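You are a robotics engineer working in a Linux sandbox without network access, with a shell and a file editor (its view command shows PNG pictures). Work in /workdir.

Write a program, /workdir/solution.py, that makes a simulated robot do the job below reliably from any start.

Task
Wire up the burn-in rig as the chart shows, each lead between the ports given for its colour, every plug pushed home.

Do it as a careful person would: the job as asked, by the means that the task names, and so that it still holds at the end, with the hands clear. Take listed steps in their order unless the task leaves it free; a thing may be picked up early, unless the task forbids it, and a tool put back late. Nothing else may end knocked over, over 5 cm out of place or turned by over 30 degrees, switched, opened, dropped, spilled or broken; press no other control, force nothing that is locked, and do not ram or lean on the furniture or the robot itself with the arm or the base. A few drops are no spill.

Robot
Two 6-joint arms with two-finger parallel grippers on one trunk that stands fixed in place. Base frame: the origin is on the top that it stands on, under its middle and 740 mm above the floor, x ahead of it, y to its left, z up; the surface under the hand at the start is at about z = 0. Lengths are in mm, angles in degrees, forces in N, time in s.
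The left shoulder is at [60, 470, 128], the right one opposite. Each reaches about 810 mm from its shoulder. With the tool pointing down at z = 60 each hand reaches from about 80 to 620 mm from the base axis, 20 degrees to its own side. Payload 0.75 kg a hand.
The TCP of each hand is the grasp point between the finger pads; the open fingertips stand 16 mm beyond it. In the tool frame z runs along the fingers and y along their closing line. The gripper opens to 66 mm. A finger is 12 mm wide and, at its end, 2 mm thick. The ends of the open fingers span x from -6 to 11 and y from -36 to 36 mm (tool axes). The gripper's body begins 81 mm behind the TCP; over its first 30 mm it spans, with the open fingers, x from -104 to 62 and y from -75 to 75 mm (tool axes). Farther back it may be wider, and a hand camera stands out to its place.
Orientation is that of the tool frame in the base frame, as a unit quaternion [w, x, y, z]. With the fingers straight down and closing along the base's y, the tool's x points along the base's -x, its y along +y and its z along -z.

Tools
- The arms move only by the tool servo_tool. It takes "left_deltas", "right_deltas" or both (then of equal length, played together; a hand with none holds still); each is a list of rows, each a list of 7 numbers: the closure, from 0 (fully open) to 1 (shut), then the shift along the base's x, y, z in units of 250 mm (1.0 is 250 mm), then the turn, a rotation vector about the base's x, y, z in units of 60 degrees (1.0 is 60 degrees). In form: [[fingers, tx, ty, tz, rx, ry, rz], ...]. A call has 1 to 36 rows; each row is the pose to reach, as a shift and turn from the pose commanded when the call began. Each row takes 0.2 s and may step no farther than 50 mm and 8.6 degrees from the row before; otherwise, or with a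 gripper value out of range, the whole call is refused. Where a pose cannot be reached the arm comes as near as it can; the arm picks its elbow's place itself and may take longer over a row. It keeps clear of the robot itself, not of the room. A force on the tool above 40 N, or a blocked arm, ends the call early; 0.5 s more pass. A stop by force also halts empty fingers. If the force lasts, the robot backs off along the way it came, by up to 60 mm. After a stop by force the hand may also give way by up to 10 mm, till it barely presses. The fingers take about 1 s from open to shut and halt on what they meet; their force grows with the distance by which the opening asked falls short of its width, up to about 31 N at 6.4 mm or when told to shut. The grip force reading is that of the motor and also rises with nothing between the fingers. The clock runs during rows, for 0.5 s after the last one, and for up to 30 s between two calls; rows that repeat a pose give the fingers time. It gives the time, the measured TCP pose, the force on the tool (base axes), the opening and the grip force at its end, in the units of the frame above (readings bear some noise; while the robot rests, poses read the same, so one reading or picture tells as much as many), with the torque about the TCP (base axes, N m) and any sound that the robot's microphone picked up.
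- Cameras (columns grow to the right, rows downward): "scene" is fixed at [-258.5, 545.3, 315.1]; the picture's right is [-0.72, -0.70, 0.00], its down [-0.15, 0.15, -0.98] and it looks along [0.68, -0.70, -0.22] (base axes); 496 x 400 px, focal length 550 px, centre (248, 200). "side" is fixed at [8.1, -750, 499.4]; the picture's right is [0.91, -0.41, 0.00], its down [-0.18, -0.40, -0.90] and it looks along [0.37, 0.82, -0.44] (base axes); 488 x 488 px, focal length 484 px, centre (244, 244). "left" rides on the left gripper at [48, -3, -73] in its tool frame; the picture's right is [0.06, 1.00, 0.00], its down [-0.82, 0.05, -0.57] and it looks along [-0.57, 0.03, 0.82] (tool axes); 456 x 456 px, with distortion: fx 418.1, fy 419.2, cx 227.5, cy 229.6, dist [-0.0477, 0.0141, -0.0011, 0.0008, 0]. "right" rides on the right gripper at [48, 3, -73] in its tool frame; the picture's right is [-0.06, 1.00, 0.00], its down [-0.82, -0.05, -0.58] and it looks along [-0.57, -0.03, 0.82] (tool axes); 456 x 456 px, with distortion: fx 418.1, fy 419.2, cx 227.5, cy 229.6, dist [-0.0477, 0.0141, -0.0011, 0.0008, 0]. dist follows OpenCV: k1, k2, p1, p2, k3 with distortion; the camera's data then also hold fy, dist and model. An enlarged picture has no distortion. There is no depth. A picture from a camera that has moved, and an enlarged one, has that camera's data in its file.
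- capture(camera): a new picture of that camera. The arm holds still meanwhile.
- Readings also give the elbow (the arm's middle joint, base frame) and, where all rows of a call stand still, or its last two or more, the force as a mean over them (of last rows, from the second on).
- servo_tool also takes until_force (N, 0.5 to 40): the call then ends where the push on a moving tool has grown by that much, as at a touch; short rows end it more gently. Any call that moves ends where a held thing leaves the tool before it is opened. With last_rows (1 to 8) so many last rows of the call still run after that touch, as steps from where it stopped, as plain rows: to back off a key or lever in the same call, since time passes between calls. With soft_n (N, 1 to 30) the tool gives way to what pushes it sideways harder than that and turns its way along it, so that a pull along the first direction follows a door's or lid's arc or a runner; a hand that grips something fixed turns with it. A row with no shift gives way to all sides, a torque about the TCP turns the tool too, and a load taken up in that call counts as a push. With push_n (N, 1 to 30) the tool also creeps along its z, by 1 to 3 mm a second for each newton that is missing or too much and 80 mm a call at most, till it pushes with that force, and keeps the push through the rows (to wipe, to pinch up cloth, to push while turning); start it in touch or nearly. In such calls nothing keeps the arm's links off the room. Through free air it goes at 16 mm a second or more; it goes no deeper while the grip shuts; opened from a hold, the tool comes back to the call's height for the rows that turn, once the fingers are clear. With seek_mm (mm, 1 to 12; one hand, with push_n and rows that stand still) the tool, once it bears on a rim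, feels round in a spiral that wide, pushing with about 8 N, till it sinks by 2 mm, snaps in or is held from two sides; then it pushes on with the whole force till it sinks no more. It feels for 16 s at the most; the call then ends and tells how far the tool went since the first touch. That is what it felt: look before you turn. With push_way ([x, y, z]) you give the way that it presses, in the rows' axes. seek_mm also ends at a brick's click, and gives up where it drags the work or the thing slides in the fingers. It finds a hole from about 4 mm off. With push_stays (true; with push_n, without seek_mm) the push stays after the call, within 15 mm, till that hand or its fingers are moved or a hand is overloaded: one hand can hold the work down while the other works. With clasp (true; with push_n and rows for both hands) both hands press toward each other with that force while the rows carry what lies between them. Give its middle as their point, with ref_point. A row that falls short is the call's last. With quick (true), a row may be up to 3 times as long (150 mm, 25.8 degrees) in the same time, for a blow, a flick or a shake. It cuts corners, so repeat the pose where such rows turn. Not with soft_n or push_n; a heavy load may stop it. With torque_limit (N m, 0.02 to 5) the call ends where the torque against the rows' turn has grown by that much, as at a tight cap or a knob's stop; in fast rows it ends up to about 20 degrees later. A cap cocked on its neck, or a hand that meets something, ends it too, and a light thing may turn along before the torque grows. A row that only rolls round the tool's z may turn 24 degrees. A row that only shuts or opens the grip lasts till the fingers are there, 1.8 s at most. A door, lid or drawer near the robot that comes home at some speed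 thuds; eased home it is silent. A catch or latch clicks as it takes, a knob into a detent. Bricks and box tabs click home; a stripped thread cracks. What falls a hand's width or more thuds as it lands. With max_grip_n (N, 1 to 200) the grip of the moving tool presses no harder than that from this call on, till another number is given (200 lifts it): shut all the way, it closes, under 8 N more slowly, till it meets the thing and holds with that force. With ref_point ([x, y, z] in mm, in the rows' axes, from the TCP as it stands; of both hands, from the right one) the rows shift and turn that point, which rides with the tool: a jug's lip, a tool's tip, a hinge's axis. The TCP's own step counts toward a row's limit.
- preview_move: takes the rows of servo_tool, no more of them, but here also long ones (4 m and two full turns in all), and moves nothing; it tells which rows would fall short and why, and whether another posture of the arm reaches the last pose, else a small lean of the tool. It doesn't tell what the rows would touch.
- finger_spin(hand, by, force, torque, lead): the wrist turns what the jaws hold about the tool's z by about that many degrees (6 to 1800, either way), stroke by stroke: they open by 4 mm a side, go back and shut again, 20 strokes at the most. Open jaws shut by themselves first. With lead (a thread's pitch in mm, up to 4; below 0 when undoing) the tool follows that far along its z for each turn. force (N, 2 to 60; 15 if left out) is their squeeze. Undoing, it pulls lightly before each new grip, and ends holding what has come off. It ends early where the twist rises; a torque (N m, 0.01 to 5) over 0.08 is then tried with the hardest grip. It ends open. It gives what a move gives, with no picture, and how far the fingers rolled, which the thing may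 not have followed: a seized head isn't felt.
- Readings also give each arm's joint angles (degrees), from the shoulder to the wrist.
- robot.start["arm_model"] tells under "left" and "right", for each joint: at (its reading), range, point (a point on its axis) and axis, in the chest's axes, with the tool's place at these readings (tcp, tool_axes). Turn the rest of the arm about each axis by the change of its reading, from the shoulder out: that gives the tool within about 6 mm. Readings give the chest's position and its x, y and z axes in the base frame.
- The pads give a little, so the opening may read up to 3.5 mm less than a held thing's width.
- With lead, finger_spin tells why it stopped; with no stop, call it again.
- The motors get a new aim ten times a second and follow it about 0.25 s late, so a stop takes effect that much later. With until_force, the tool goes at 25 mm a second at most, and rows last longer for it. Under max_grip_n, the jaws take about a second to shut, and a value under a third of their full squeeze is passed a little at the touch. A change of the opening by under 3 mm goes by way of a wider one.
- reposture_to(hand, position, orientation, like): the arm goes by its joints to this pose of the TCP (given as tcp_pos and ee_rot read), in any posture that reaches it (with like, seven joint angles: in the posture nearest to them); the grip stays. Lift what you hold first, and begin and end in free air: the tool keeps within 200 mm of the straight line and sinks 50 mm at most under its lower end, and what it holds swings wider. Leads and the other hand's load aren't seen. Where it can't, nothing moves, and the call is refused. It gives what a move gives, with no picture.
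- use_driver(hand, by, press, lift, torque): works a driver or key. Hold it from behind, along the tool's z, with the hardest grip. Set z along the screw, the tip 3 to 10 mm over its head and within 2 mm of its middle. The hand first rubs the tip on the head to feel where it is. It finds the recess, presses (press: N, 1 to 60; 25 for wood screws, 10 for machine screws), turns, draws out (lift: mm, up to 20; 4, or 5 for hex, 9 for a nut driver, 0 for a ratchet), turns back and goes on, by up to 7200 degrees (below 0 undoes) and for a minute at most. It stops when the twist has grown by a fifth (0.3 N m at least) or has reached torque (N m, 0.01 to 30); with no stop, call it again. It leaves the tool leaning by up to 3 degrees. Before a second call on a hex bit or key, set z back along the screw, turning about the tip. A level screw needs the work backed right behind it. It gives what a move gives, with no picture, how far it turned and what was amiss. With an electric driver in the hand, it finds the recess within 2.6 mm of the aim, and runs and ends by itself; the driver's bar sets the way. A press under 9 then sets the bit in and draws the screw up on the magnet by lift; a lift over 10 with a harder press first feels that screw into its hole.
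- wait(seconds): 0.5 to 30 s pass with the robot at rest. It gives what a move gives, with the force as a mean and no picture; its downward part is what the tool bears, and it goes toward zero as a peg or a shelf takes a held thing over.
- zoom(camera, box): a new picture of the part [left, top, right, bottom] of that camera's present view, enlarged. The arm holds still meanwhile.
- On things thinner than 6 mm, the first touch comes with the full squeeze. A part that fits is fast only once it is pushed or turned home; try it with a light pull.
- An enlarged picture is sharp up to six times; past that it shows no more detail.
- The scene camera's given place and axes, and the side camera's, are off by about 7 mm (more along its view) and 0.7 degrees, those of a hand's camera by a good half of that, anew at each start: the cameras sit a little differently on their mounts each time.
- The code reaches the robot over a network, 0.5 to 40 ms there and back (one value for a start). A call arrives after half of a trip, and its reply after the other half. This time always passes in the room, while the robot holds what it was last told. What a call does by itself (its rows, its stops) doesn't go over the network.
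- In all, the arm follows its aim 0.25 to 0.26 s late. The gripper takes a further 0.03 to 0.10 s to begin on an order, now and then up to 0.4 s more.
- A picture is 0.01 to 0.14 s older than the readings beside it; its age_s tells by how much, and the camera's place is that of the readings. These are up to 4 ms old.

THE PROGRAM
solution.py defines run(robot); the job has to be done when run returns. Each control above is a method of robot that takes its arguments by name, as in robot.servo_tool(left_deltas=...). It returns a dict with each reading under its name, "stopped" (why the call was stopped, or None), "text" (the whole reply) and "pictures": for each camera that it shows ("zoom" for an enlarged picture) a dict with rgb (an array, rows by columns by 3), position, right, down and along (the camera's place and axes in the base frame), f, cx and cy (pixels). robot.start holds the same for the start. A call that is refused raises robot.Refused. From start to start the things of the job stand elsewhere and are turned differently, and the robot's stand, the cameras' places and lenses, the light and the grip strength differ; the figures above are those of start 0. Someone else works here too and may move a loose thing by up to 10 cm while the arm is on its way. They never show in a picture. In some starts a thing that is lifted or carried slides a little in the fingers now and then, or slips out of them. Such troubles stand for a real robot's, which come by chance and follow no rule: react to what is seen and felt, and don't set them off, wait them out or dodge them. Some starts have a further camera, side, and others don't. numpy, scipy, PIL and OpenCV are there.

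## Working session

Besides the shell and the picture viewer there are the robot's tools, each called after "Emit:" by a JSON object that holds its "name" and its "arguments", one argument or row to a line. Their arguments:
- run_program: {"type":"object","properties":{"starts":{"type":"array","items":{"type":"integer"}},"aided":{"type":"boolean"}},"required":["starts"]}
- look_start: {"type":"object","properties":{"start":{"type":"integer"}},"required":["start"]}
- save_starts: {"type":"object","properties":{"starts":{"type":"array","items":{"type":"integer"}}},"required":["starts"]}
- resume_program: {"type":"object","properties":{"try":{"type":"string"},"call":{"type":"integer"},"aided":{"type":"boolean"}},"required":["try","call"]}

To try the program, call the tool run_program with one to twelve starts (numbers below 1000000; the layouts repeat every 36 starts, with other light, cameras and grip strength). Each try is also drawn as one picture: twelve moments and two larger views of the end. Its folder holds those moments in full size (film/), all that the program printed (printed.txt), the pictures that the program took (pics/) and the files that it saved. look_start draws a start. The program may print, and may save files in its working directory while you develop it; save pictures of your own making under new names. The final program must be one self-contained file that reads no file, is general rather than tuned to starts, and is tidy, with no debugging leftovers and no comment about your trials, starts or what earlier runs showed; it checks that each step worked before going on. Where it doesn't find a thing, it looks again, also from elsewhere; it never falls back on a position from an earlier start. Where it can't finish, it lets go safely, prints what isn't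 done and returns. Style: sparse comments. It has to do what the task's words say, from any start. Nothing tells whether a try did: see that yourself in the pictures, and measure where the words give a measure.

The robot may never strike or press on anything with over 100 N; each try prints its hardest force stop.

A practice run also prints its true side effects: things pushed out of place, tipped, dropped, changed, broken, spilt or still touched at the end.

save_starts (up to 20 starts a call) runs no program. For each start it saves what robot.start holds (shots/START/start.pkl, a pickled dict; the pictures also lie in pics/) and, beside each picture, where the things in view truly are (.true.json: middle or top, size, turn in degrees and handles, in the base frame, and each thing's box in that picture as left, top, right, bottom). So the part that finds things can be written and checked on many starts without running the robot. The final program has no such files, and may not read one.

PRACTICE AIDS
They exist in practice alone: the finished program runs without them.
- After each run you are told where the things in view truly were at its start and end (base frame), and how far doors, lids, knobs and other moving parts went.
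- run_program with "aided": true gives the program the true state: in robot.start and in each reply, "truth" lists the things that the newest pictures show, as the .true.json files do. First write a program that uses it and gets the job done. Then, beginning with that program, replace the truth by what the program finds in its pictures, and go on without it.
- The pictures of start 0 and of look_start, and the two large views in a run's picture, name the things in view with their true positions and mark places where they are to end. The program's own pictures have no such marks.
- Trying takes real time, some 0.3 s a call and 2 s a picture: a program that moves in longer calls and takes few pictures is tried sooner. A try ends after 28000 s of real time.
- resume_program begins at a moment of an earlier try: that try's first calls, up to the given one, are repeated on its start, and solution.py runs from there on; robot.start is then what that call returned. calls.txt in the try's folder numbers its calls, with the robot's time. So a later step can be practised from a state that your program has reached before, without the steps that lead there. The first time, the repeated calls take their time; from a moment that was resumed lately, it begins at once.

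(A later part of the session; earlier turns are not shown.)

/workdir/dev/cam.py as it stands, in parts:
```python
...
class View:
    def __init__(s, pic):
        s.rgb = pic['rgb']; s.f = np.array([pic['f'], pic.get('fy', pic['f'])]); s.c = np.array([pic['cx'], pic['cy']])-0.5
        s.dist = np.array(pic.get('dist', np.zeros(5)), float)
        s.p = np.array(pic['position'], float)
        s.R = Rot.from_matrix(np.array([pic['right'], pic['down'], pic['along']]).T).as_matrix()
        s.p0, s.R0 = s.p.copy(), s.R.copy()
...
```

```bash
mkdir -p /workdir/src; cd /workdir/src; cat > a_head.py <<'E'
"""Wire up the burn-in rig.

All places are in the rig's frame: x into its front face, y to the left, z up from the bench, in mm and degrees.
Each arm calibrates itself against the rig's ports and lettering.
"""
import cv2
import numpy as np
from scipy import ndimage
from scipy.optimize import least_squares
from scipy.spatial.transform import Rotation

CHART = {
    'black': ('SUPPLY OUT', 'HUB DC'),
    'red': ('HUB 1', 'DOCK A IN'),
    'yellow': ('HUB 2', 'DOCK B IN'),
    'blue': ('HUB 3', 'LOGGER USB'),
    'green': ('LOGGER A', 'DOCK A SENSE'),
    'white': ('LOGGER B', 'DOCK B SENSE'),
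}
# port: kind, y, and the width, y and z of its label
PORTS = {
    'SUPPLY OUT': ('dc', 252.9, 14.3, 253.0, 34.0),
    'HUB DC': ('dc', 194.0, 9.2, 193.9, 34.07),
    'HUB 1': ('usb-a', 152.0, 2.8, 152.45, 34.0),
    'HUB 2': ('usb-a', 110.0, 3.9, 110.15, 34.13),
    'HUB 3': ('usb-a', 68.0, 3.9, 68.15, 33.97),
    'DOCK A IN': ('usb-c', 16.0, 6.9, 15.9, 34.03),
    'DOCK A SENSE': ('jack', -26.1, 22.6, -26.3, 34.04),
    'DOCK B IN': ('usb-c', -76.2, 6.9, -76.3, 34.03),
    'DOCK B SENSE': ('jack', -118.3, 22.6, -118.5, 34.04),
    'LOGGER USB': ('usb-c', -171.4, 14.0, -171.5, 34.1),
    'LOGGER A': ('jack', -213.5, 5.0, -213.55, 33.92),
    'LOGGER B': ('jack', -255.55, 4.2, -255.6, 34.0),
}
PORT_Z, RIG_TOP = 20.0, 42.1
HOLES = {'dc': (6.3, 6.3), 'usb-a': (13.0, 5.3), 'usb-c': (9.4, 3.7), 'jack': (4.4, 4.4)}
# box: grey of its case, grey of its print
SHADES = {'SUPPLY': (30, 140), 'HUB': (90, 15), 'DOCK A': (135, 15), 'DOCK B': (135, 15), 'LOGGER': (40, 140)}
# lettering on the lids: box, text, x, y, width, height
LIDS = [
    ('SUPPLY', 'SUPPLY', 10.3, 252.35, 46.5, 8.3), ('SUPPLY', '12V 3A', 26.3, 252.95, 22, 5),
    ('HUB', 'HUB', 10.3, 130.85, 25.5, 8.2), ('HUB', 'PELWISKET', 58.6, 130.7, 38.5, 5),
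    ('DOCK A', 'DOCK', 10.35, -0.1, 35.5, 8.2), ('DOCK A', 'A', 10.55, -23.55, 7.6, 8.2),
    ('DOCK B', 'DOCK', 10.4, -92.25, 35.5, 8.2), ('DOCK B', 'B', 10.35, -115.9, 7, 8.2),
    ('LOGGER', 'LOGGER', 10.4, -213.9, 51, 8.3),
]
X, Y, Z = np.eye(3)
GAP = 66.0
# the inner edge of a fingertip in the hand's frame
TIP_Z, TIP_FRONT, TIP_BACK = 16.0, -1.8, 8.7


class Trouble(Exception):
    """A step did not work out."""


def turn(v):
    return cv2.Rodrigues(np.radians(np.asarray(v, float)))[0]


def turn_of(R):
    return np.degrees(Rotation.from_matrix(R).as_rotvec())


def norm(v):
    return np.linalg.norm(v, axis=-1)


def pose(p=(0, 0, 0), R=np.eye(3)):
    T = np.eye(4)
    T[:3, :3], T[:3, 3] = R, p
    return T


def inverse(T):
    return pose(-T[:3, :3].T @ T[:3, 3], T[:3, :3].T)


def carry(T, P):
    return np.asarray(P, float) @ T[:3, :3].T + T[:3, 3]


def moved(T, d):
    return pose(T[:3, 3] + d[:3], turn(d[3:]) @ T[:3, :3] if len(d) > 3 else T[:3, :3])


def between(A, B):
    return np.r_[B[:3, 3] - A[:3, 3], turn_of(B[:3, :3] @ A[:3, :3].T)]


def attitude(tilt, yaw=0.0):
    """The hand pointing down, its fingers swung forward by tilt."""
    return turn(Z * yaw) @ turn(Y * (180 - tilt))


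def wrap(angle):
    return (angle + 180) % 360 - 180


def peak(a, b, c):
    return 0.5 * (a - c) / np.minimum(a - 2 * b + c, -1e-9)


E
cat > b_view.py <<'E'
class View:
    """A picture with the pose T of its camera."""

    def __init__(self, picture):
        self.rgb = picture['rgb'].astype(np.float32)
        self.grey = cv2.GaussianBlur(self.rgb[..., :2].mean(2), (0, 0), 0.6)
        self.size = np.array(self.grey.shape[::-1])
        self.f = np.array([picture['f'], picture.get('fy', picture['f'])])
        self.c = np.array([picture['cx'], picture['cy']]) - 0.5
        self.dist = np.array(picture.get('dist', np.zeros(5)), float)
        axes = np.array([picture['right'], picture['down'], picture['along']]).T
        self.reported = pose(picture['position'], Rotation.from_matrix(axes).as_matrix())
        self.T = self.reported
        self.hidden = np.zeros(self.grey.shape, bool)

    def px(self, P, T=None):
        T = self.T if T is None else T
        c = (np.asarray(P, float) - T[:3, 3]) @ T[:3, :3]
        z = np.maximum(c[..., 2], 1)
        x, y = np.clip(c[..., 0] / z, -2, 2), np.clip(c[..., 1] / z, -2, 2)
        k1, k2, p1, p2 = self.dist[:4]
        r = x * x + y * y
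        g = 1 + k1 * r + k2 * r * r + 2 * (p1 * y + p2 * x)
        return np.stack([x * g + p2 * r, y * g + p1 * r], -1) * self.f + self.c

    def shows(self, uv):
        k = np.rint(uv).astype(int)
        inside = ((k >= 1) & (k < self.size - 1)).all(-1)
        k = np.clip(k, 0, self.size - 1)
        return inside & ~self.hidden[k[..., 1], k[..., 0]]


def sample(image, uv):
    return cv2.remap(image, uv.astype(np.float32), None, cv2.INTER_LINEAR, borderMode=cv2.BORDER_REPLICATE)


class Mark:
    """A flat pattern at a known place on the rig."""

    def __init__(self, name, place, down, size, art, ground, margin):
        self.name, self.place, self.axes = name, np.array(place, float), np.array([-Y, down])
        self.size, self.art = np.array(size, float), art.astype(np.float32)
        self.ground, self.margin = ground, margin

    def template(self, scale, blur=0.9):
        n = 2 * np.ceil((self.size / 2 + self.margin) * scale).astype(int) + 1
        shape = np.array(self.art.shape[::-1])
        k = self.size * scale * 3 / shape
        art = cv2.GaussianBlur(self.art, (0, 0), max(0.3, 0.4 / k[0]), sigmaY=max(0.3, 0.4 / k[1]))
        shift = (n * 3 - 1) / 2 - k * (shape - 1) / 2
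        art = cv2.warpAffine(art, np.c_[np.diag(k), shift], tuple(n * 3), borderValue=self.ground)
        return cv2.GaussianBlur(cv2.resize(art, tuple(n), interpolation=cv2.INTER_AREA), (0, 0), blur)

    def find(self, view, reach):
        """Its pixel and how well it matches there, within reach pixels of where it is expected."""
        at = view.px(self.place)
        scale = norm(view.px(self.place + self.axes) - at)
        if not view.shows(at) or (scale * self.size).min() < 2.5 or (scale * self.size).max() > 400:
            return None, 0.0
        template = self.template(scale)
        n = np.array(template.shape[::-1]) // 2 + reach
        grid = np.dstack(np.meshgrid(np.arange(-n[0], n[0] + 1), np.arange(-n[1], n[1] + 1))) / scale
        score = cv2.matchTemplate(sample(view.grey, view.px(self.place + grid @ self.axes)), template,
                                  cv2.TM_CCOEFF_NORMED)
        j, i = np.unravel_index(score.argmax(), score.shape)
        if min(i, j) == 0 or max(i, j) == 2 * reach:
            return None, 0.0
        shift = (np.array([i + peak(*score[j, i - 1:i + 2]), j + peak(*score[j - 1:j + 2, i])]) - reach) / scale
        corners = shift + (self.size / 2 + self.margin) * [[1, 1], [1, -1], [-1, 1], [-1, -1]]
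        if not view.shows(view.px(self.place + corners @ self.axes)).all():
            return None, 0.0
        return view.px(self.place + shift @ self.axes), float(score[j, i])


def lettering(text, case, ink):
    sheet = np.zeros((200, 130 * len(text) + 60), np.uint8)
    cv2.putText(sheet, text, (30, 150), cv2.FONT_HERSHEY_SIMPLEX, 5, 255, 24)
    x, y, w, h = cv2.boundingRect(sheet)
    return case + (ink - case) * (sheet[y:y + h, x:x + w] / 255)


def rig_marks():
    marks = []
    for port, (kind, y, width, label_y, label_z) in PORTS.items():
        box, text = port.rsplit(' ', 1)
        case, ink = SHADES[box]
        w, h = HOLES[kind]
        a, b = np.meshgrid(*(np.linspace(-1, 1, 160) * (s / 2 + 0.6) for s in (w, h)))
        out = np.hypot(a, b) - w / 2 if w == h else np.maximum(abs(a) - w / 2, abs(b) - h / 2)
        art = np.where(out < 0, 12, np.where(out < 0.61, 95, case))
        marks.append(Mark(port, (0, y, PORT_Z), -Z, (w + 1.2, h + 1.2), art, case, 2.0))
        marks.append(Mark(port + ' label', (0.37, label_y, label_z), -Z, (width, 6.1),
                          lettering(text, case, ink), case, 2.0))
    for box, text, x, y, w, h in LIDS:
        marks.append(Mark('lid', (x, y, RIG_TOP), -X, (w, h), lettering(text, *SHADES[box]), SHADES[box][0], 2.5))
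    marks.append(Mark('display', (47.8, -213.6, RIG_TOP), -X, (92, 30), np.zeros((60, 184)), 1, 5.0))
    return marks


MARKS = rig_marks()


def locate(view, reaches):
    """Fit the camera's pose to the marks. Gives the marks that agree and the information matrix of the fit."""
    slack = np.array([20, 20, 20, 5, 5, 5.0])
    for reach in reaches:
        found = [(m, *m.find(view, reach)) for m in MARKS]
        found = [(m, uv) for m, uv, score in found if score > 0.7]
        if len(found) < 4:
            return [], None
        places, pixels = np.array([m.place for m, _ in found]), np.array([uv for _, uv in found])

        def misfit(d):
            return np.r_[(view.px(places, moved(view.T, d)) - pixels).ravel(), d / slack]

        fit = least_squares(misfit, np.zeros(6), loss='soft_l1', max_nfev=25)
        fit = least_squares(misfit, fit.x, loss='cauchy', f_scale=0.5, max_nfev=25)
        view.T = moved(view.T, fit.x)
    good = norm(view.px(places) - pixels) < 1.2
    at = view.px(places[good])
    J = np.array([(view.px(places[good], moved(view.T, d)) - at).ravel() for d in np.eye(6) * 0.01]) / 0.01
    return [m for (m, _), ok in zip(found, good) if ok], J @ J.T / 0.15 ** 2 + np.diag(slack ** -2)


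def search_rig(view):
    """Find the rig by the names on its lids, with nothing known but the camera's reported pose."""
    guesses = []
    across, ahead = np.meshgrid(240 - np.arange(481.0), 180 - np.arange(361.0))
    grain = np.random.default_rng(0).random(across.shape, np.float32) * 3
    eye, along = view.reported[:3, 3], view.reported[:3, 2]
    middle = eye + along * (RIG_TOP - eye[2]) / min(along[2], -0.3)
    for yaw in range(-20, 21, 5):
        R = turn(Z * yaw)
        plane = middle + np.dstack([ahead, across, 0 * across]) @ R.T
        image = sample(view.grey, view.px(plane, view.reported)) + grain
        for mark in MARKS:
            if mark.name == 'lid' and mark.size[0] > 25 and mark.size[1] > 6:
                template = mark.template(np.ones(2))
                score = cv2.matchTemplate(image, template, cv2.TM_CCOEFF_NORMED)
                j, i = np.unravel_index(score.argmax(), score.shape)
                place = plane[j + template.shape[0] // 2, i + template.shape[1] // 2]
                guesses.append((score[j, i], pose(place - R @ mark.place, R)))
    fits = []
    for _, rig in sorted(guesses, key=lambda g: -g[0])[:4]:
        view.T = inverse(rig) @ view.reported
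        fits.append((*locate(view, (12, 4, 3)), view.T))
    marks, information, view.T = max(fits, key=lambda f: len(f[0]))
    return marks, information


def edge_line(grey, a, b, outward):
    """The straight dark-to-light edge near the stretch from a to b."""
    normal = (b - a)[::-1] * [1, -1] / norm(b - a)
    normal *= np.sign(normal @ outward)
    steps = np.arange(-5, 5.01, 0.25)
    points = a + (b - a) * np.linspace(0.15, 0.85, 16)[:, None]
    rise = np.gradient(sample(grey, points[:, None] + steps[:, None] * normal), axis=1)
    weight = np.maximum(rise - 0.4 * rise.max(1, keepdims=True), 0) + 1e-9
    points = points + ((weight * steps).sum(1) / weight.sum(1))[:, None] * normal
    dx, dy, x, y = cv2.fitLine(points.astype(np.float32), cv2.DIST_HUBER, 0, 0.01, 0.01).ravel()
    return np.cross([x, y, 1], [dx, dy, 0])


def finger_corners(views):
    """Pixels of the front and back corner of each open fingertip: what stays dark in all the views."""
    grey = cv2.GaussianBlur(np.max([v.rgb.max(2) for v in views], 0), (0, 0), 0.7)
    corners = []
    for inward, column in ((1, 3), (-1, -4)):
        level = 0.6 * np.median(grey[230:300, column]) + 0.4 * np.percentile(grey[60:220, 150:310], 25)
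        dark = cv2.morphologyEx((grey[:250] < level).astype(np.uint8), cv2.MORPH_OPEN, np.ones((3, 3)))
        labels = cv2.connectedComponents(dark)[1]
        points = np.argwhere(labels == labels[245, column])[:, ::-1].astype(float)
        back = points[np.argmax(points @ [0.7 * inward, -1])]
        near = points[norm(points - back) < 50]
        front = near[np.argmax(near @ [inward, 0.1])] + [0, 0.01]
        end = edge_line(grey, back, front, [inward, 0])
        for side in (edge_line(grey, front, front + [-9 * inward, 23], [inward, 0]),
                     edge_line(grey, back + [-5 * inward, 1], back + [-35 * inward, 11], [0, -1])):
            point = np.cross(end, side)
            corners.append(point[:2] / (point[2] + 1e-12))
    return np.array(corners)


E
cat > c_arm.py <<'E'
class Arm:
    """One arm: its kinematics, its calibration against the rig, and moves that allow for joint friction."""

    JOINTS = [0, 1, 3, 4, 5, 6]
    # spread of the unknowns: base pose, camera mount, joint zeros, joint gains
    SPREAD = np.r_[300, 300, 6, 0.5, 0.5, 15, 3, 3, 3, 0.4, 0.4, 0.4, 1, 0.7, 0.7, 2, 2, 2, [0.005] * 6]
    FRICTION = np.array([0.2, 1.0, 0.45, 0.22, 0.28, 0.25])

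    def __init__(self, robot, side):
        self.robot, self.side, self.sign = robot, side, 1 if side == 'left' else -1
        start = robot.start
        model = start['arm_model'][side]
        chest = pose(start['chest position'], np.array(start['chest axes']).T)
        self.home = np.array(model['at'])[self.JOINTS]
        self.limits = np.array(model['range'])[self.JOINTS]
        self.points = carry(chest, model['point'])[self.JOINTS]
        axes = np.array(model['axis'])[self.JOINTS] @ chest[:3, :3].T
        self.axes = axes / norm(axes)[:, None]
        self.tool = pose(carry(chest, model['tcp']),
                         Rotation.from_matrix(chest[:3, :3] @ np.array(model['tool_axes']).T).as_matrix())
        self.closure = 0.0
        self.read(start)
        self.aim = self.q.copy()
        # how far a joint's aim runs ahead of it: a steady part and the friction, with their covariance
        self.lag = np.c_[np.zeros(6), self.FRICTION]
        self.lag_spread = np.array([np.diag([0.3, 0.2 * f]) ** 2 for f in self.FRICTION])
        self.mount = inverse(self.reported) @ View(start['pictures'][side]).reported
        self.camera_in_hand = self.mount
        self.fixes, self.x = [], np.zeros(len(self.SPREAD))

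    def chain(self, q):
        """The TCP's pose in the base frame and its Jacobian."""
        T, axes, points = np.eye(4), [], []
        for axis, point, angle in zip(self.axes, self.points, q - self.home):
            axes.append(T[:3, :3] @ axis)
            points.append(carry(T, point))
            R = turn(axis * angle)
            T = T @ pose(point - R @ point, R)
        T = T @ self.tool
        return T, np.r_[np.radians(np.cross(axes, T[:3, 3] - points)).T, np.transpose(axes)]

    def camera(self, q):
        """The camera's calibrated pose, with its Jacobians for the joints and for the calibration."""
        x, q0 = self.x, q - self.home
        T, J = self.chain(q + x[12:18] + x[18:] * q0)
        B = turn(x[3:6])
        T = pose(x[:3], B) @ T
        C = T @ moved(self.mount, x[6:12])
        spin = B @ J[3:]
        J = np.r_[B @ J[:3] + np.radians(np.cross(spin.T, C[:3, 3] - T[:3, 3])).T, spin]
        base = np.eye(6)
        base[:3, 3:] = np.radians(np.cross(np.eye(3), C[:3, 3] - x[:3])).T
        return C, J, np.c_[base, np.kron(np.eye(2), T[:3, :3]), J, J * q0]

    def hand_at(self, q):
        C, J, _ = self.camera(q)
        H = C @ inverse(self.camera_in_hand)
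        return H, np.r_[J[:3] + np.radians(np.cross(J[3:].T, H[:3, 3] - C[:3, 3])).T, J[3:]]

    @property
    def hand(self):
        return self.hand_at(self.q)[0]

    def solve(self, T, q, model=None):
        """Joint angles near q for a pose, and what is left of the distance."""
        q, weight = np.array(q, float), np.array([1, 1, 1, 4, 4, 4.0])
        for _ in range(30):
            now, J = (model or self.hand_at)(q)
            miss, J = between(now, T) * weight, J * weight[:, None]
            if norm(miss) < 0.005:
                break
            step = np.linalg.solve(J.T @ J + 1e-3 * np.eye(6), J.T @ miss)
            q += step * min(1, 20 / abs(step).max())
        return q, norm(miss)

    def reaches(self, T, elbow=36):
        q, miss = self.solve(T, [50, 15, 95, -15, 65, 60])
        return (miss < 0.1 and elbow < q[2] < 165 and q[4] > 12
                and (q > self.limits[:, 0] + 3).all() and (q < self.limits[:, 1] - 3).all())

    def read(self, reply):
        self.reply = reply
        w, *v = reply[self.side + '_ee_rot']
        self.reported = pose(reply[self.side + '_tcp_pos'], Rotation.from_quat([*v, w]).as_matrix())
        self.q = self.solve(self.reported, np.array(reply[self.side + '_joint angles'])[self.JOINTS], self.chain)[0]
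        self.gap = reply[self.side + '_finger_gap']

    @property
    def force(self):
        return turn(self.x[3:6]) @ self.reply.get(self.side + '_mean force', self.reply[self.side + '_ft_force'])

    def calibrate(self, view, information):
        spread = np.linalg.inv(information) + np.diag([0.2, 0.2, 0.2, 0.05, 0.05, 0.05]) ** 2
        if not self.fixes:
            base = view.T @ inverse(view.reported)
            self.x[:6] = between(np.eye(4), base)
        self.fixes.append((view.q, view.T, np.linalg.cholesky(np.linalg.inv(spread)).T))
        for _ in range(4 if len(self.fixes) < 6 else 1):
            H, g = np.diag(self.SPREAD ** -2), -self.x / self.SPREAD ** 2
            for q, T, W in self.fixes[-80:]:
                C, _, G = self.camera(q)
                A, r = W @ G, W @ between(C, T)
                weight = 1 / (1 + r @ r / 60) if len(self.fixes) > 8 else 1
                H, g = H + weight * A.T @ A, g + weight * A.T @ r
            self.x = self.x + np.linalg.solve(H, g)

    def view(self, picture):
        view = View(picture)
        view.q = self.solve(view.reported @ inverse(self.mount), self.q, self.chain)[0]
        view.T = self.camera(view.q)[0]
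        view.hand = view.T @ inverse(self.camera_in_hand)
        return view

    def look(self, picture=None):
        """A picture from the hand's camera, which also refines the calibration where it shows the rig."""
        view = self.view(picture or self.robot.capture(camera=self.side)['pictures'][self.side])
        if self.fixes:
            view.marks, information = locate(view, (30, 5, 3) if len(self.fixes) < 5 else (6, 3))
        else:
            view.marks, information = search_rig(view)
        if len(view.marks) >= 5:
            self.calibrate(view, information)
        view.T = self.camera(view.q)[0]
        view.hand = view.T @ inverse(self.camera_in_hand)
        return view

    def zoom(self, middle, half):
        u, v = np.clip(np.rint(middle), half, 456 - half).astype(int).tolist()
        return self.view(self.robot.zoom(camera=self.side, box=[u - half, v - half, u + half, v + half])['pictures']['zoom'])

    def find_fingers(self, views):
        """Place the camera on the hand by the open fingertips in its pictures."""
        pixels = finger_corners(views)
        tips = np.array([[x, y, TIP_Z] for y in (-GAP / 2, GAP / 2) for x in (TIP_FRONT, TIP_BACK)])
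        guess = moved(self.mount, np.r_[0, 0, 0, self.x[9:12]])
        fit = least_squares(lambda d: np.r_[(views[0].px(tips, moved(guess, d)) - pixels).ravel() / 0.5,
                                            d / [5, 5, 5, 0.3, 0.3, 0.3]], np.zeros(6))
        if abs(fit.fun).max() > 4:
            return False
        self.camera_in_hand = moved(guess, fit.x)
        return True

    def send(self, aims, **options):
        """Play rows that put the motors' aims at these joint angles."""
        origin = self.chain(self.aim)[0]
        rows = [[float(self.closure), *(between(origin, self.chain(a)[0]) / [250, 250, 250, 60, 60, 60]).tolist()]
                for a in aims]
        self.read(self.robot.servo_tool(**{self.side + '_deltas': rows}, **options))
        self.aim = np.array(aims[-1])
        if self.reply['stopped'] or 'push_n' in options:
            self.aim = self.q + self.lag[:, 0]
            self.lag_spread[:, 0, 0] += 1.0

    def follow(self, path, hold=0, learn=True, **options):
        """Run through joint angles, each joint's aim leading it by its friction."""
        start = self.q
        way = np.tanh(np.diff([start, *path], axis=0) / 0.03)
        aims = list(path + self.lag[:, 0] + way * self.lag[:, 1])
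        self.send(aims + aims[-1:] * hold, **options)
        if self.reply['stopped'] or not learn:
            return
        drift = 0.02 + 0.004 * abs(self.q - start).max()
        for j in range(6):
            P, h = self.lag_spread[j], np.array([1, way[-1, j]])
            P += np.diag([drift, drift * self.FRICTION[j] / 2]) ** 2
            if abs(h[1]) > 0.9:
                gain = P @ h / (h @ P @ h + 0.13 ** 2)
                self.lag[j] += gain * (path[-1][j] - self.q[j])
                P -= np.outer(gain, h @ P)

    def line(self, A, B, q, speed):
        d = between(A, B)
        n = int(np.ceil(max(norm(d[:3]) / (0.2 * speed), norm(d[3:]) / 6, 0.5)))
        path = []
        for k in range(1, n + 1):
            q, miss = self.solve(moved(A, d * k / n), q)
            if miss > 0.5:
                raise Trouble('out of reach')
            path.append(q)
        return path

    def move(self, *poses, speed=150, hold=0, **options):
        """Go in straight lines through poses of the hand."""
        path = [self.q]
        for A, B in zip([self.hand, *poses], poses):
            path += self.line(A, B, path[-1], speed)
        for k in range(1, len(path), 30):
            self.follow(np.array(path[k:k + 30]), hold=hold if k + 30 >= len(path) else 0, **options)
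            if self.reply['stopped']:
                return

    def arrive(self, T, way, run=4.0, **options):
        """Come to a pose with a short run-up along way, so that every joint slides in from a known side."""
        q = self.solve(T, self.q)[0]
        d = q - self.solve(moved(T, -run * way), q)[0]
        d = np.sign(d) * np.maximum(abs(d), [0.2, 0.35, 0.35, 0.4, 0.4, 0.4])
        self.follow(q - d * np.array([1, 1, 0.55, 0.2, 0])[:, None] - d * [[0], [0.15], [0], [0], [0]], **options)
        return between(self.hand, T)

    def grip(self, gap, rows=1, **options):
        self.closure = float(np.clip(1 - gap / GAP, 0, 1))
        self.send([self.aim] * rows, **options)


E
cat > /workdir/dev/mk.sh <<'E'
#!/bin/bash
# usage: mk.sh experiment.py
cd /workdir; cat src/[a-y]_*.py > dev/core.py; cat dev/core.py "$@" > solution.py; python3 -m py_compile solution.py
E
chmod +x /workdir/dev/mk.sh; cat > /workdir/dev/x_common.py <<'E'
import pickle, time
np.set_printoptions(linewidth=200, suppress=True, precision=2)
LOG = []
def keep(tag, view=None, **kw):
    if view is not None:
        kw.update({k: v for k, v in view.__dict__.items() if k not in ('rgb', 'grey', 'marks', 'hidden')}, rgb=view.rgb.astype(np.uint8))
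    with open('log.pkl', 'ab') as f: pickle.dump(dict(tag=tag, **kw), f)
def setup(robot, side, ys):
    A = Arm(robot, side)
    views = [A.look(robot.start['pictures'][side])]
    for k, y in enumerate(ys):
        T = pose([-120 - 20 * (k % 2), y, 150 - 50 * (k % 2)], attitude(8 + 20 * (k % 2), 10 * (k % 3 - 1)))
        A.move(T, hold=1); e = between(A.hand, T)
        views.append(A.look()); print(side, 'miss', e, 'marks', len(views[-1].marks))
    print('fingers', A.find_fingers(views), between(A.mount, A.camera_in_hand), A.x[:18])
    return A
E
cat > /workdir/dev/x1.py <<'E'
def run(robot):
    for side, ys, plugs in (('left', (230, 170, 120, 200), ((-85, 209, 14, 'dc'), (-75, 307, -35, 'a'), (-101, 269, -35, 'c'), (-87, 90, 23, 'j'))),
                            ('right', (-200, -130, -50, -120), ((-124, -46, 26, 'ra'), (-106, -181, 16, 'bc'), (-36, -220, 6, 'w')))):
        A = setup(robot, side, ys)
        for x, y, yaw, name in plugs:
            for tilt, dy in ((-20, 0), (25, 0), (30, -A.sign * 65)):
                R = attitude(tilt, yaw + dy)
                T = pose(np.array([x, y, 5.]) - R @ [12, 0, 75], R)
                if not A.reaches(T): print('no reach', name, tilt); continue
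                A.move(moved(T, Z * 15), T, hold=1)
                print(name, between(A.hand, T), A.arrive(T, X), A.arrive(T, X), A.lag.T.ravel())
                v = A.look(); keep(name, v)
                keep(name + 'z', A.zoom(v.px([x - 5, y, 5]), 105))
        A.move(pose([-150, 380 * A.sign, 180], attitude(0)))
E
/workdir/dev/mk.sh dev/x_common.py dev/x1.py
```

```text
(no output)
```

Emit:
{"name": "run_program", "arguments": {
  "starts": [0],
  "aided": true
}}

```text
start 0: the program ran to its end; ended at 147 s after 118 calls; force stops 0; side effects: none; picture: runs/007_start0/film.png
truly, at the start (base frame, mm): black lead middle [270.0, 74.0, 2.0]; black plug middle [379.0, 124.0, 6.0], turned -76.0 degrees; black plug middle [390.0, 79.0, 6.0], turned -76.0 degrees; red lead middle [244.0, -205.0, 2.0]; red plug middle [340.0, -131.0, 5.0], turned -64.0 degrees; red plug middle [361.0, -172.0, 5.0], turned -64.0 degrees; yellow lead middle [280.0, 270.0, 2.0]; yellow plug middle [389.0, 222.0, 5.0], turned -125.0 degrees; yellow plug middle [363.0, 184.0, 5.0], turned -125.0 degrees; blue lead middle [238.0, -278.0, 2.0]; blue plug middle [345.0, -222.0, 5.0], turned -74.0 degrees; blue plug middle [358.0, -266.0, 5.0], turned -74.0 degrees; green lead middle [276.0, -64.0, 2.0]; green plug middle [377.0, 5.0, 5.0], turned -67.0 degrees; green plug middle [395.0, -38.0, 5.0], turned -67.0 degrees; white lead middle [311.0, -340.0, 2.0]
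truly, at the end (base frame, mm): black lead middle [270.0, 74.0, 2.0]; black plug middle [379.0, 124.0, 6.0], turned -76.0 degrees; black plug middle [390.0, 79.0, 6.0], turned -76.0 degrees; red lead middle [244.0, -205.0, 2.0]; red plug middle [340.0, -131.0, 5.0], turned -64.0 degrees; red plug middle [361.0, -172.0, 5.0], turned -64.0 degrees; yellow lead middle [280.0, 270.0, 2.0]; yellow plug middle [389.0, 222.0, 5.0], turned -125.0 degrees; yellow plug middle [363.0, 184.0, 5.0], turned -125.0 degrees; blue lead middle [238.0, -278.0, 2.0]; blue plug middle [345.0, -222.0, 5.0], turned -74.0 degrees; blue plug middle [358.0, -266.0, 5.0], turned -74.0 degrees; green lead middle [276.0, -64.0, 2.0]; green plug middle [377.0, 5.0, 5.0], turned -67.0 degrees; green plug middle [395.0, -38.0, 5.0], turned -67.0 degrees; white lead middle [311.0, -340.0, 2.0]
 6.64 0.51 0.73 1.79] [ 5.87  5.55 -1.17  0.43  0.72  1.08] [-0.81  0.34 -0.41 -0.03 -0.09  0.25] [-0.29  0.38 -2.35  0.66  0.81 -0.25  0.19  0.95  0.34  0.08  0.31  0.19]
j [-4.13  4.11 -4.96  1.1  -0.63 -0.24] [-4.08 -2.57  0.92 -0.13 -0.16 -0.25] [-0.32 -0.2  -0.17  0.04 -0.07  0.14] [ 0.26  0.1  -1.2  -1.21  0.55  1.28  0.18  0.91  0.45  0.09  0.32  0.12]
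right miss [ 2.    1.5  -1.08  0.13  0.1  -0.01] marks 8
right miss [ 1.88  1.56  1.7   0.33 -0.2  -0.06] marks 12
right miss [-0.74 -0.21  3.27 -0.45 -0.22  0.06] marks 11
right miss [-0.1  -1.2  -1.07  0.32  0.18 -0.43] marks 12
fingers True [-1.13  2.09 -3.04  0.51  0.2   0.17] [-465.34   83.62   -5.22   -0.18   -0.57    0.11   -0.29    2.14   -1.41    0.65    0.23   -0.11    0.05    0.1     0.38   -0.72    0.83   -2.  ]
ra [ 1.09  2.53  8.46  0.23 -0.53  0.55] [-1.49  2.74  0.85  0.25 -0.17  0.42] [-0.09 -0.27 -1.58 -0.19 -0.18 -0.1 ] [ 0.16  0.15 -1.83 -0.29  0.94  0.13  0.16  0.86  0.47  0.17  0.32  0.25]
ra [-2.71 -2.38 -5.47 -0.31  0.36  0.  ] [-0.93 -2.15 -2.56 -0.4   0.23 -0.03] [ 0.08 -0.41 -0.08 -0.03 -0.05 -0.33] [ 0.15  0.26 -1.01 -0.46  0.57  0.53  0.16  0.89  0.46  0.14  0.35  0.22]
ra [ 2.44 -1.33  0.52 -0.02 -1.71 -1.19] [-2.55  1.74 -1.01 -0.08 -0.2   0.38] [0.03 0.57 1.02 0.1  0.18 0.22] [ 0.59 -0.37 -0.06 -1.01 -1.62  1.16  0.15  0.73  0.49  0.13  0.36  0.2 ]
bc [-1.43 -2.79  1.28 -0.37  2.    0.15] [ 0.61 -0.7   0.97  0.74  0.15 -0.2 ] [ 0.48  0.77  2.02 -0.09  0.04  0.4 ] [ 0.27  0.12 -1.01 -0.56  0.42  0.29  0.16  0.85  0.47  0.12  0.3   0.21]
bc [-0.95 -0.8  -2.25 -0.3   0.34 -0.54] [-0.48 -0.87 -2.62  0.13  0.02 -0.09] [ 0.33  0.53 -0.71  0.01  0.02 -0.13] [ 0.21  0.42 -0.77 -0.96  0.31  1.13  0.16  0.92  0.38  0.08  0.31  0.27]
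bc [ 1.79  0.43  0.86  0.17 -1.95 -0.77] [-0.7   1.77 -0.06  0.02 -0.32  0.41] [-0.8   2.34  0.05  0.04 -0.01  0.49] [ 0.21 -0.28  0.2  -0.22 -1.95  0.41  0.16  0.75  0.42  0.06  0.29  0.29]
w [-0.97 -1.83  5.87 -0.64  1.2   0.06] [ 0.31 -1.17 -0.61 -0.16  0.19  0.6 ] [-0.3   0.33 -0.36 -0.14 -0.17  0.02] [ 0.21  0.04 -1.11 -0.54  0.32  0.3   0.16  0.83  0.35  0.07  0.22  0.29]
w [-1.32 -0.22 -4.87 -0.62  0.49  0.01] [-1.04  0.56  0.12  0.33 -0.19 -0.48] [ 0.32  0.08  0.54  0.17  0.29 -0.28] [ 0.33  0.4  -0.95 -1.02  0.35  1.09  0.16  0.92  0.33  0.08  0.21  0.18]
w [ 1.28 -0.29  0.97 -0.15 -1.59 -0.75] [-0.52  2.19  0.2  -0.21 -0.66  0.27] [ 0.07  2.77  0.63  0.12 -0.2   0.57] [ 0.33 -0.31  0.05 -0.53 -1.81  0.59  0.16  0.74  0.31  0.07  0.09  0.1 ]
```

```bash
cd /workdir && ls && ls src dev runs && cat src/a_head.py src/b_view.py
```

```text
__pycache__
dev
pics
runs
shots
solution.py
src
start0
v
dev:
__pycache__
ba0.pkl
ba0.py
cam.py
core.py
kin.py
m.py
mk.sh
mont.py
mont2.py
obs.pkl
obs2.pkl
plot.py
rig.py
t1.py
t2.py
t3.py
t4.py
t5.py
t6.py
t7.py
t8.py
vis.py
x1.py
x_common.py

runs:
003_start0
004_start0
004_start1
005_start0
005_start1
005_start17
005_start7
006_start0
006_start1
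006_start2
007_start0

src:
a_head.py
b_view.py
c_arm.py
"""Wire up the burn-in rig.

All places are in the rig's frame: x into its front face, y to the left, z up from the bench, in mm and degrees.
Each arm calibrates itself against the rig's ports and lettering.
"""
import cv2
import numpy as np
from scipy import ndimage
from scipy.optimize import least_squares
from scipy.spatial.transform import Rotation

CHART = {
    'black': ('SUPPLY OUT', 'HUB DC'),
    'red': ('HUB 1', 'DOCK A IN'),
    'yellow': ('HUB 2', 'DOCK B IN'),
    'blue': ('HUB 3', 'LOGGER USB'),
    'green': ('LOGGER A', 'DOCK A SENSE'),
    'white': ('LOGGER B', 'DOCK B SENSE'),
}
# port: kind, y, and the width, y and z of its label
PORTS = {
    'SUPPLY OUT': ('dc', 252.9, 14.3, 253.0, 34.0),
    'HUB DC': ('dc', 194.0, 9.2, 193.9, 34.07),
    'HUB 1': ('usb-a', 152.0, 2.8, 152.45, 34.0),
    'HUB 2': ('usb-a', 110.0, 3.9, 110.15, 34.13),
    'HUB 3': ('usb-a', 68.0, 3.9, 68.15, 33.97),
    'DOCK A IN': ('usb-c', 16.0, 6.9, 15.9, 34.03),
    'DOCK A SENSE': ('jack', -26.1, 22.6, -26.3, 34.04),
    'DOCK B IN': ('usb-c', -76.2, 6.9, -76.3, 34.03),
    'DOCK B SENSE': ('jack', -118.3, 22.6, -118.5, 34.04),
    'LOGGER USB': ('usb-c', -171.4, 14.0, -171.5, 34.1),
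    'LOGGER A': ('jack', -213.5, 5.0, -213.55, 33.92),
    'LOGGER B': ('jack', -255.55, 4.2, -255.6, 34.0),
}
PORT_Z, RIG_TOP = 20.0, 42.1
HOLES = {'dc': (6.3, 6.3), 'usb-a': (13.0, 5.3), 'usb-c': (9.4, 3.7), 'jack': (4.4, 4.4)}
# box: grey of its case, grey of its print
SHADES = {'SUPPLY': (30, 140), 'HUB': (90, 15), 'DOCK A': (135, 15), 'DOCK B': (135, 15), 'LOGGER': (40, 140)}
# lettering on the lids: box, text, x, y, width, height
LIDS = [
    ('SUPPLY', 'SUPPLY', 10.3, 252.35, 46.5, 8.3), ('SUPPLY', '12V 3A', 26.3, 252.95, 22, 5),
    ('HUB', 'HUB', 10.3, 130.85, 25.5, 8.2), ('HUB', 'PELWISKET', 58.6, 130.7, 38.5, 5),
    ('DOCK A', 'DOCK', 10.35, -0.1, 35.5, 8.2), ('DOCK A', 'A', 10.55, -23.55, 7.6, 8.2),
    ('DOCK B', 'DOCK', 10.4, -92.25, 35.5, 8.2), ('DOCK B', 'B', 10.35, -115.9, 7, 8.2),
    ('LOGGER', 'LOGGER', 10.4, -213.9, 51, 8.3),
]
X, Y, Z = np.eye(3)
GAP = 66.0
# the inner edge of a fingertip in the hand's frame
TIP_Z, TIP_FRONT, TIP_BACK = 16.0, -1.8, 8.7


class Trouble(Exception):
    """A step did not work out."""


def turn(v):
    return cv2.Rodrigues(np.radians(np.asarray(v, float)))[0]


def turn_of(R):
    return np.degrees(Rotation.from_matrix(R).as_rotvec())


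def norm(v):
    return np.linalg.norm(v, axis=-1)


def pose(p=(0, 0, 0), R=np.eye(3)):
    T = np.eye(4)
    T[:3, :3], T[:3, 3] = R, p
    return T


def inverse(T):
    return pose(-T[:3, :3].T @ T[:3, 3], T[:3, :3].T)


def carry(T, P):
    return np.asarray(P, float) @ T[:3, :3].T + T[:3, 3]


def moved(T, d):
    return pose(T[:3, 3] + d[:3], turn(d[3:]) @ T[:3, :3] if len(d) > 3 else T[:3, :3])


def between(A, B):
    return np.r_[B[:3, 3] - A[:3, 3], turn_of(B[:3, :3] @ A[:3, :3].T)]


def attitude(tilt, yaw=0.0):
    """The hand pointing down, its fingers swung forward by tilt."""
    return turn(Z * yaw) @ turn(Y * (180 - tilt))


def wrap(angle):
    return (angle + 180) % 360 - 180


def peak(a, b, c):
    return 0.5 * (a - c) / np.minimum(a - 2 * b + c, -1e-9)


class View:
    """A picture with the pose T of its camera."""

    def __init__(self, picture):
        self.rgb = picture['rgb'].astype(np.float32)
        self.grey = cv2.GaussianBlur(self.rgb[..., :2].mean(2), (0, 0), 0.6)
        self.size = np.array(self.grey.shape[::-1])
        self.f = np.array([picture['f'], picture.get('fy', picture['f'])])
        self.c = np.array([picture['cx'], picture['cy']]) - 0.5
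        self.dist = np.array(picture.get('dist', np.zeros(5)), float)
        axes = np.array([picture['right'], picture['down'], picture['along']]).T
        self.reported = pose(picture['position'], Rotation.from_matrix(axes).as_matrix())
        self.T = self.reported
        self.hidden = np.zeros(self.grey.shape, bool)

    def px(self, P, T=None):
        T = self.T if T is None else T
        c = (np.asarray(P, float) - T[:3, 3]) @ T[:3, :3]
        z = np.maximum(c[..., 2], 1)
        x, y = np.clip(c[..., 0] / z, -2, 2), np.clip(c[..., 1] / z, -2, 2)
        k1, k2, p1, p2 = self.dist[:4]
        r = x * x + y * y
        g = 1 + k1 * r + k2 * r * r + 2 * (p1 * y + p2 * x)
        return np.stack([x * g + p2 * r, y * g + p1 * r], -1) * self.f + self.c

    def shows(self, uv):
        k = np.rint(uv).astype(int)
        inside = ((k >= 1) & (k < self.size - 1)).all(-1)
        k = np.clip(k, 0, self.size - 1)
        return inside & ~self.hidden[k[..., 1], k[..., 0]]


def sample(image, uv):
    return cv2.remap(image, uv.astype(np.float32), None, cv2.INTER_LINEAR, borderMode=cv2.BORDER_REPLICATE)


class Mark:
    """A flat pattern at a known place on the rig."""

    def __init__(self, name, place, down, size, art, ground, margin):
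        self.name, self.place, self.axes = name, np.array(place, float), np.array([-Y, down])
        self.size, self.art = np.array(size, float), art.astype(np.float32)
        self.ground, self.margin = ground, margin

    def template(self, scale, blur=0.9):
        n = 2 * np.ceil((self.size / 2 + self.margin) * scale).astype(int) + 1
        shape = np.array(self.art.shape[::-1])
        k = self.size * scale * 3 / shape
        art = cv2.GaussianBlur(self.art, (0, 0), max(0.3, 0.4 / k[0]), sigmaY=max(0.3, 0.4 / k[1]))
        shift = (n * 3 - 1) / 2 - k * (shape - 1) / 2
        art = cv2.warpAffine(art, np.c_[np.diag(k), shift], tuple(n * 3), borderValue=self.ground)
        return cv2.GaussianBlur(cv2.resize(art, tuple(n), interpolation=cv2.INTER_AREA), (0, 0), blur)

    def find(self, view, reach):
        """Its pixel and how well it matches there, within reach pixels of where it is expected."""
        at = view.px(self.place)
        scale = norm(view.px(self.place + self.axes) - at)
        if not view.shows(at) or (scale * self.size).min() < 2.5 or (scale * self.size).max() > 400:
            return None, 0.0
        template = self.template(scale)
        n = np.array(template.shape[::-1]) // 2 + reach
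        grid = np.dstack(np.meshgrid(np.arange(-n[0], n[0] + 1), np.arange(-n[1], n[1] + 1))) / scale
        score = cv2.matchTemplate(sample(view.grey, view.px(self.place + grid @ self.axes)), template,
                                  cv2.TM_CCOEFF_NORMED)
        j, i = np.unravel_index(score.argmax(), score.shape)
        if min(i, j) == 0 or max(i, j) == 2 * reach:
            return None, 0.0
        shift = (np.array([i + peak(*score[j, i - 1:i + 2]), j + peak(*score[j - 1:j + 2, i])]) - reach) / scale
        corners = shift + (self.size / 2 + self.margin) * [[1, 1], [1, -1], [-1, 1], [-1, -1]]
        if not view.shows(view.px(self.place + corners @ self.axes)).all():
            return None, 0.0
        return view.px(self.place + shift @ self.axes), float(score[j, i])


def lettering(text, case, ink):
    sheet = np.zeros((200, 130 * len(text) + 60), np.uint8)
    cv2.putText(sheet, text, (30, 150), cv2.FONT_HERSHEY_SIMPLEX, 5, 255, 24)
    x, y, w, h = cv2.boundingRect(sheet)
    return case + (ink - case) * (sheet[y:y + h, x:x + w] / 255)


def rig_marks():
    marks = []
    for port, (kind, y, width, label_y, label_z) in PORTS.items():
        box, text = port.rsplit(' ', 1)
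        case, ink = SHADES[box]
        w, h = HOLES[kind]
        a, b = np.meshgrid(*(np.linspace(-1, 1, 160) * (s / 2 + 0.6) for s in (w, h)))
        out = np.hypot(a, b) - w / 2 if w == h else np.maximum(abs(a) - w / 2, abs(b) - h / 2)
        art = np.where(out < 0, 12, np.where(out < 0.61, 95, case))
        marks.append(Mark(port, (0, y, PORT_Z), -Z, (w + 1.2, h + 1.2), art, case, 2.0))
        marks.append(Mark(port + ' label', (0.37, label_y, label_z), -Z, (width, 6.1),
                          lettering(text, case, ink), case, 2.0))
    for box, text, x, y, w, h in LIDS:
        marks.append(Mark('lid', (x, y, RIG_TOP), -X, (w, h), lettering(text, *SHADES[box]), SHADES[box][0], 2.5))
    marks.append(Mark('display', (47.8, -213.6, RIG_TOP), -X, (92, 30), np.zeros((60, 184)), 1, 5.0))
    return marks


MARKS = rig_marks()


def locate(view, reaches):
    """Fit the camera's pose to the marks. Gives the marks that agree and the information matrix of the fit."""
    slack = np.array([20, 20, 20, 5, 5, 5.0])
    for reach in reaches:
        found = [(m, *m.find(view, reach)) for m in MARKS]
        found = [(m, uv) for m, uv, score in found if score > 0.7]
        if len(found) < 4:
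            return [], None
        places, pixels = np.array([m.place for m, _ in found]), np.array([uv for _, uv in found])

        def misfit(d):
            return np.r_[(view.px(places, moved(view.T, d)) - pixels).ravel(), d / slack]

        fit = least_squares(misfit, np.zeros(6), loss='soft_l1', max_nfev=25)
        fit = least_squares(misfit, fit.x, loss='cauchy', f_scale=0.5, max_nfev=25)
        view.T = moved(view.T, fit.x)
    good = norm(view.px(places) - pixels) < 1.2
    at = view.px(places[good])
    J = np.array([(view.px(places[good], moved(view.T, d)) - at).ravel() for d in np.eye(6) * 0.01]) / 0.01
    return [m for (m, _), ok in zip(found, good) if ok], J @ J.T / 0.15 ** 2 + np.diag(slack ** -2)


def search_rig(view):
    """Find the rig by the names on its lids, with nothing known but the camera's reported pose."""
    guesses = []
    across, ahead = np.meshgrid(240 - np.arange(481.0), 180 - np.arange(361.0))
    grain = np.random.default_rng(0).random(across.shape, np.float32) * 3
    eye, along = view.reported[:3, 3], view.reported[:3, 2]
    middle = eye + along * (RIG_TOP - eye[2]) / min(along[2], -0.3)
    for yaw in range(-20, 21, 5):
        R = turn(Z * yaw)
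        plane = middle + np.dstack([ahead, across, 0 * across]) @ R.T
        image = sample(view.grey, view.px(plane, view.reported)) + grain
        for mark in MARKS:
            if mark.name == 'lid' and mark.size[0] > 25 and mark.size[1] > 6:
                template = mark.template(np.ones(2))
                score = cv2.matchTemplate(image, template, cv2.TM_CCOEFF_NORMED)
                j, i = np.unravel_index(score.argmax(), score.shape)
                place = plane[j + template.shape[0] // 2, i + template.shape[1] // 2]
                guesses.append((score[j, i], pose(place - R @ mark.place, R)))
    fits = []
    for _, rig in sorted(guesses, key=lambda g: -g[0])[:4]:
        view.T = inverse(rig) @ view.reported
        fits.append((*locate(view, (12, 4, 3)), view.T))
    marks, information, view.T = max(fits, key=lambda f: len(f[0]))
    return marks, information


def edge_line(grey, a, b, outward):
    """The straight dark-to-light edge near the stretch from a to b."""
    normal = (b - a)[::-1] * [1, -1] / norm(b - a)
    normal *= np.sign(normal @ outward)
    steps = np.arange(-5, 5.01, 0.25)
    points = a + (b - a) * np.linspace(0.15, 0.85, 16)[:, None]
    rise = np.gradient(sample(grey, points[:, None] + steps[:, None] * normal), axis=1)
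    weight = np.maximum(rise - 0.4 * rise.max(1, keepdims=True), 0) + 1e-9
    points = points + ((weight * steps).sum(1) / weight.sum(1))[:, None] * normal
    dx, dy, x, y = cv2.fitLine(points.astype(np.float32), cv2.DIST_HUBER, 0, 0.01, 0.01).ravel()
    return np.cross([x, y, 1], [dx, dy, 0])


def finger_corners(views):
    """Pixels of the front and back corner of each open fingertip: what stays dark in all the views."""
    grey = cv2.GaussianBlur(np.max([v.rgb.max(2) for v in views], 0), (0, 0), 0.7)
    corners = []
    for inward, column in ((1, 3), (-1, -4)):
        level = 0.6 * np.median(grey[230:300, column]) + 0.4 * np.percentile(grey[60:220, 150:310], 25)
        dark = cv2.morphologyEx((grey[:250] < level).astype(np.uint8), cv2.MORPH_OPEN, np.ones((3, 3)))
        labels = cv2.connectedComponents(dark)[1]
        points = np.argwhere(labels == labels[245, column])[:, ::-1].astype(float)
        back = points[np.argmax(points @ [0.7 * inward, -1])]
        near = points[norm(points - back) < 50]
        front = near[np.argmax(near @ [inward, 0.1])] + [0, 0.01]
        end = edge_line(grey, back, front, [inward, 0])
        for side in (edge_line(grey, front, front + [-9 * inward, 23], [inward, 0]),
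                     edge_line(grey, back + [-5 * inward, 1], back + [-35 * inward, 11], [0, -1])):
            point = np.cross(end, side)
            corners.append(point[:2] / (point[2] + 1e-12))
    return np.array(corners)
```

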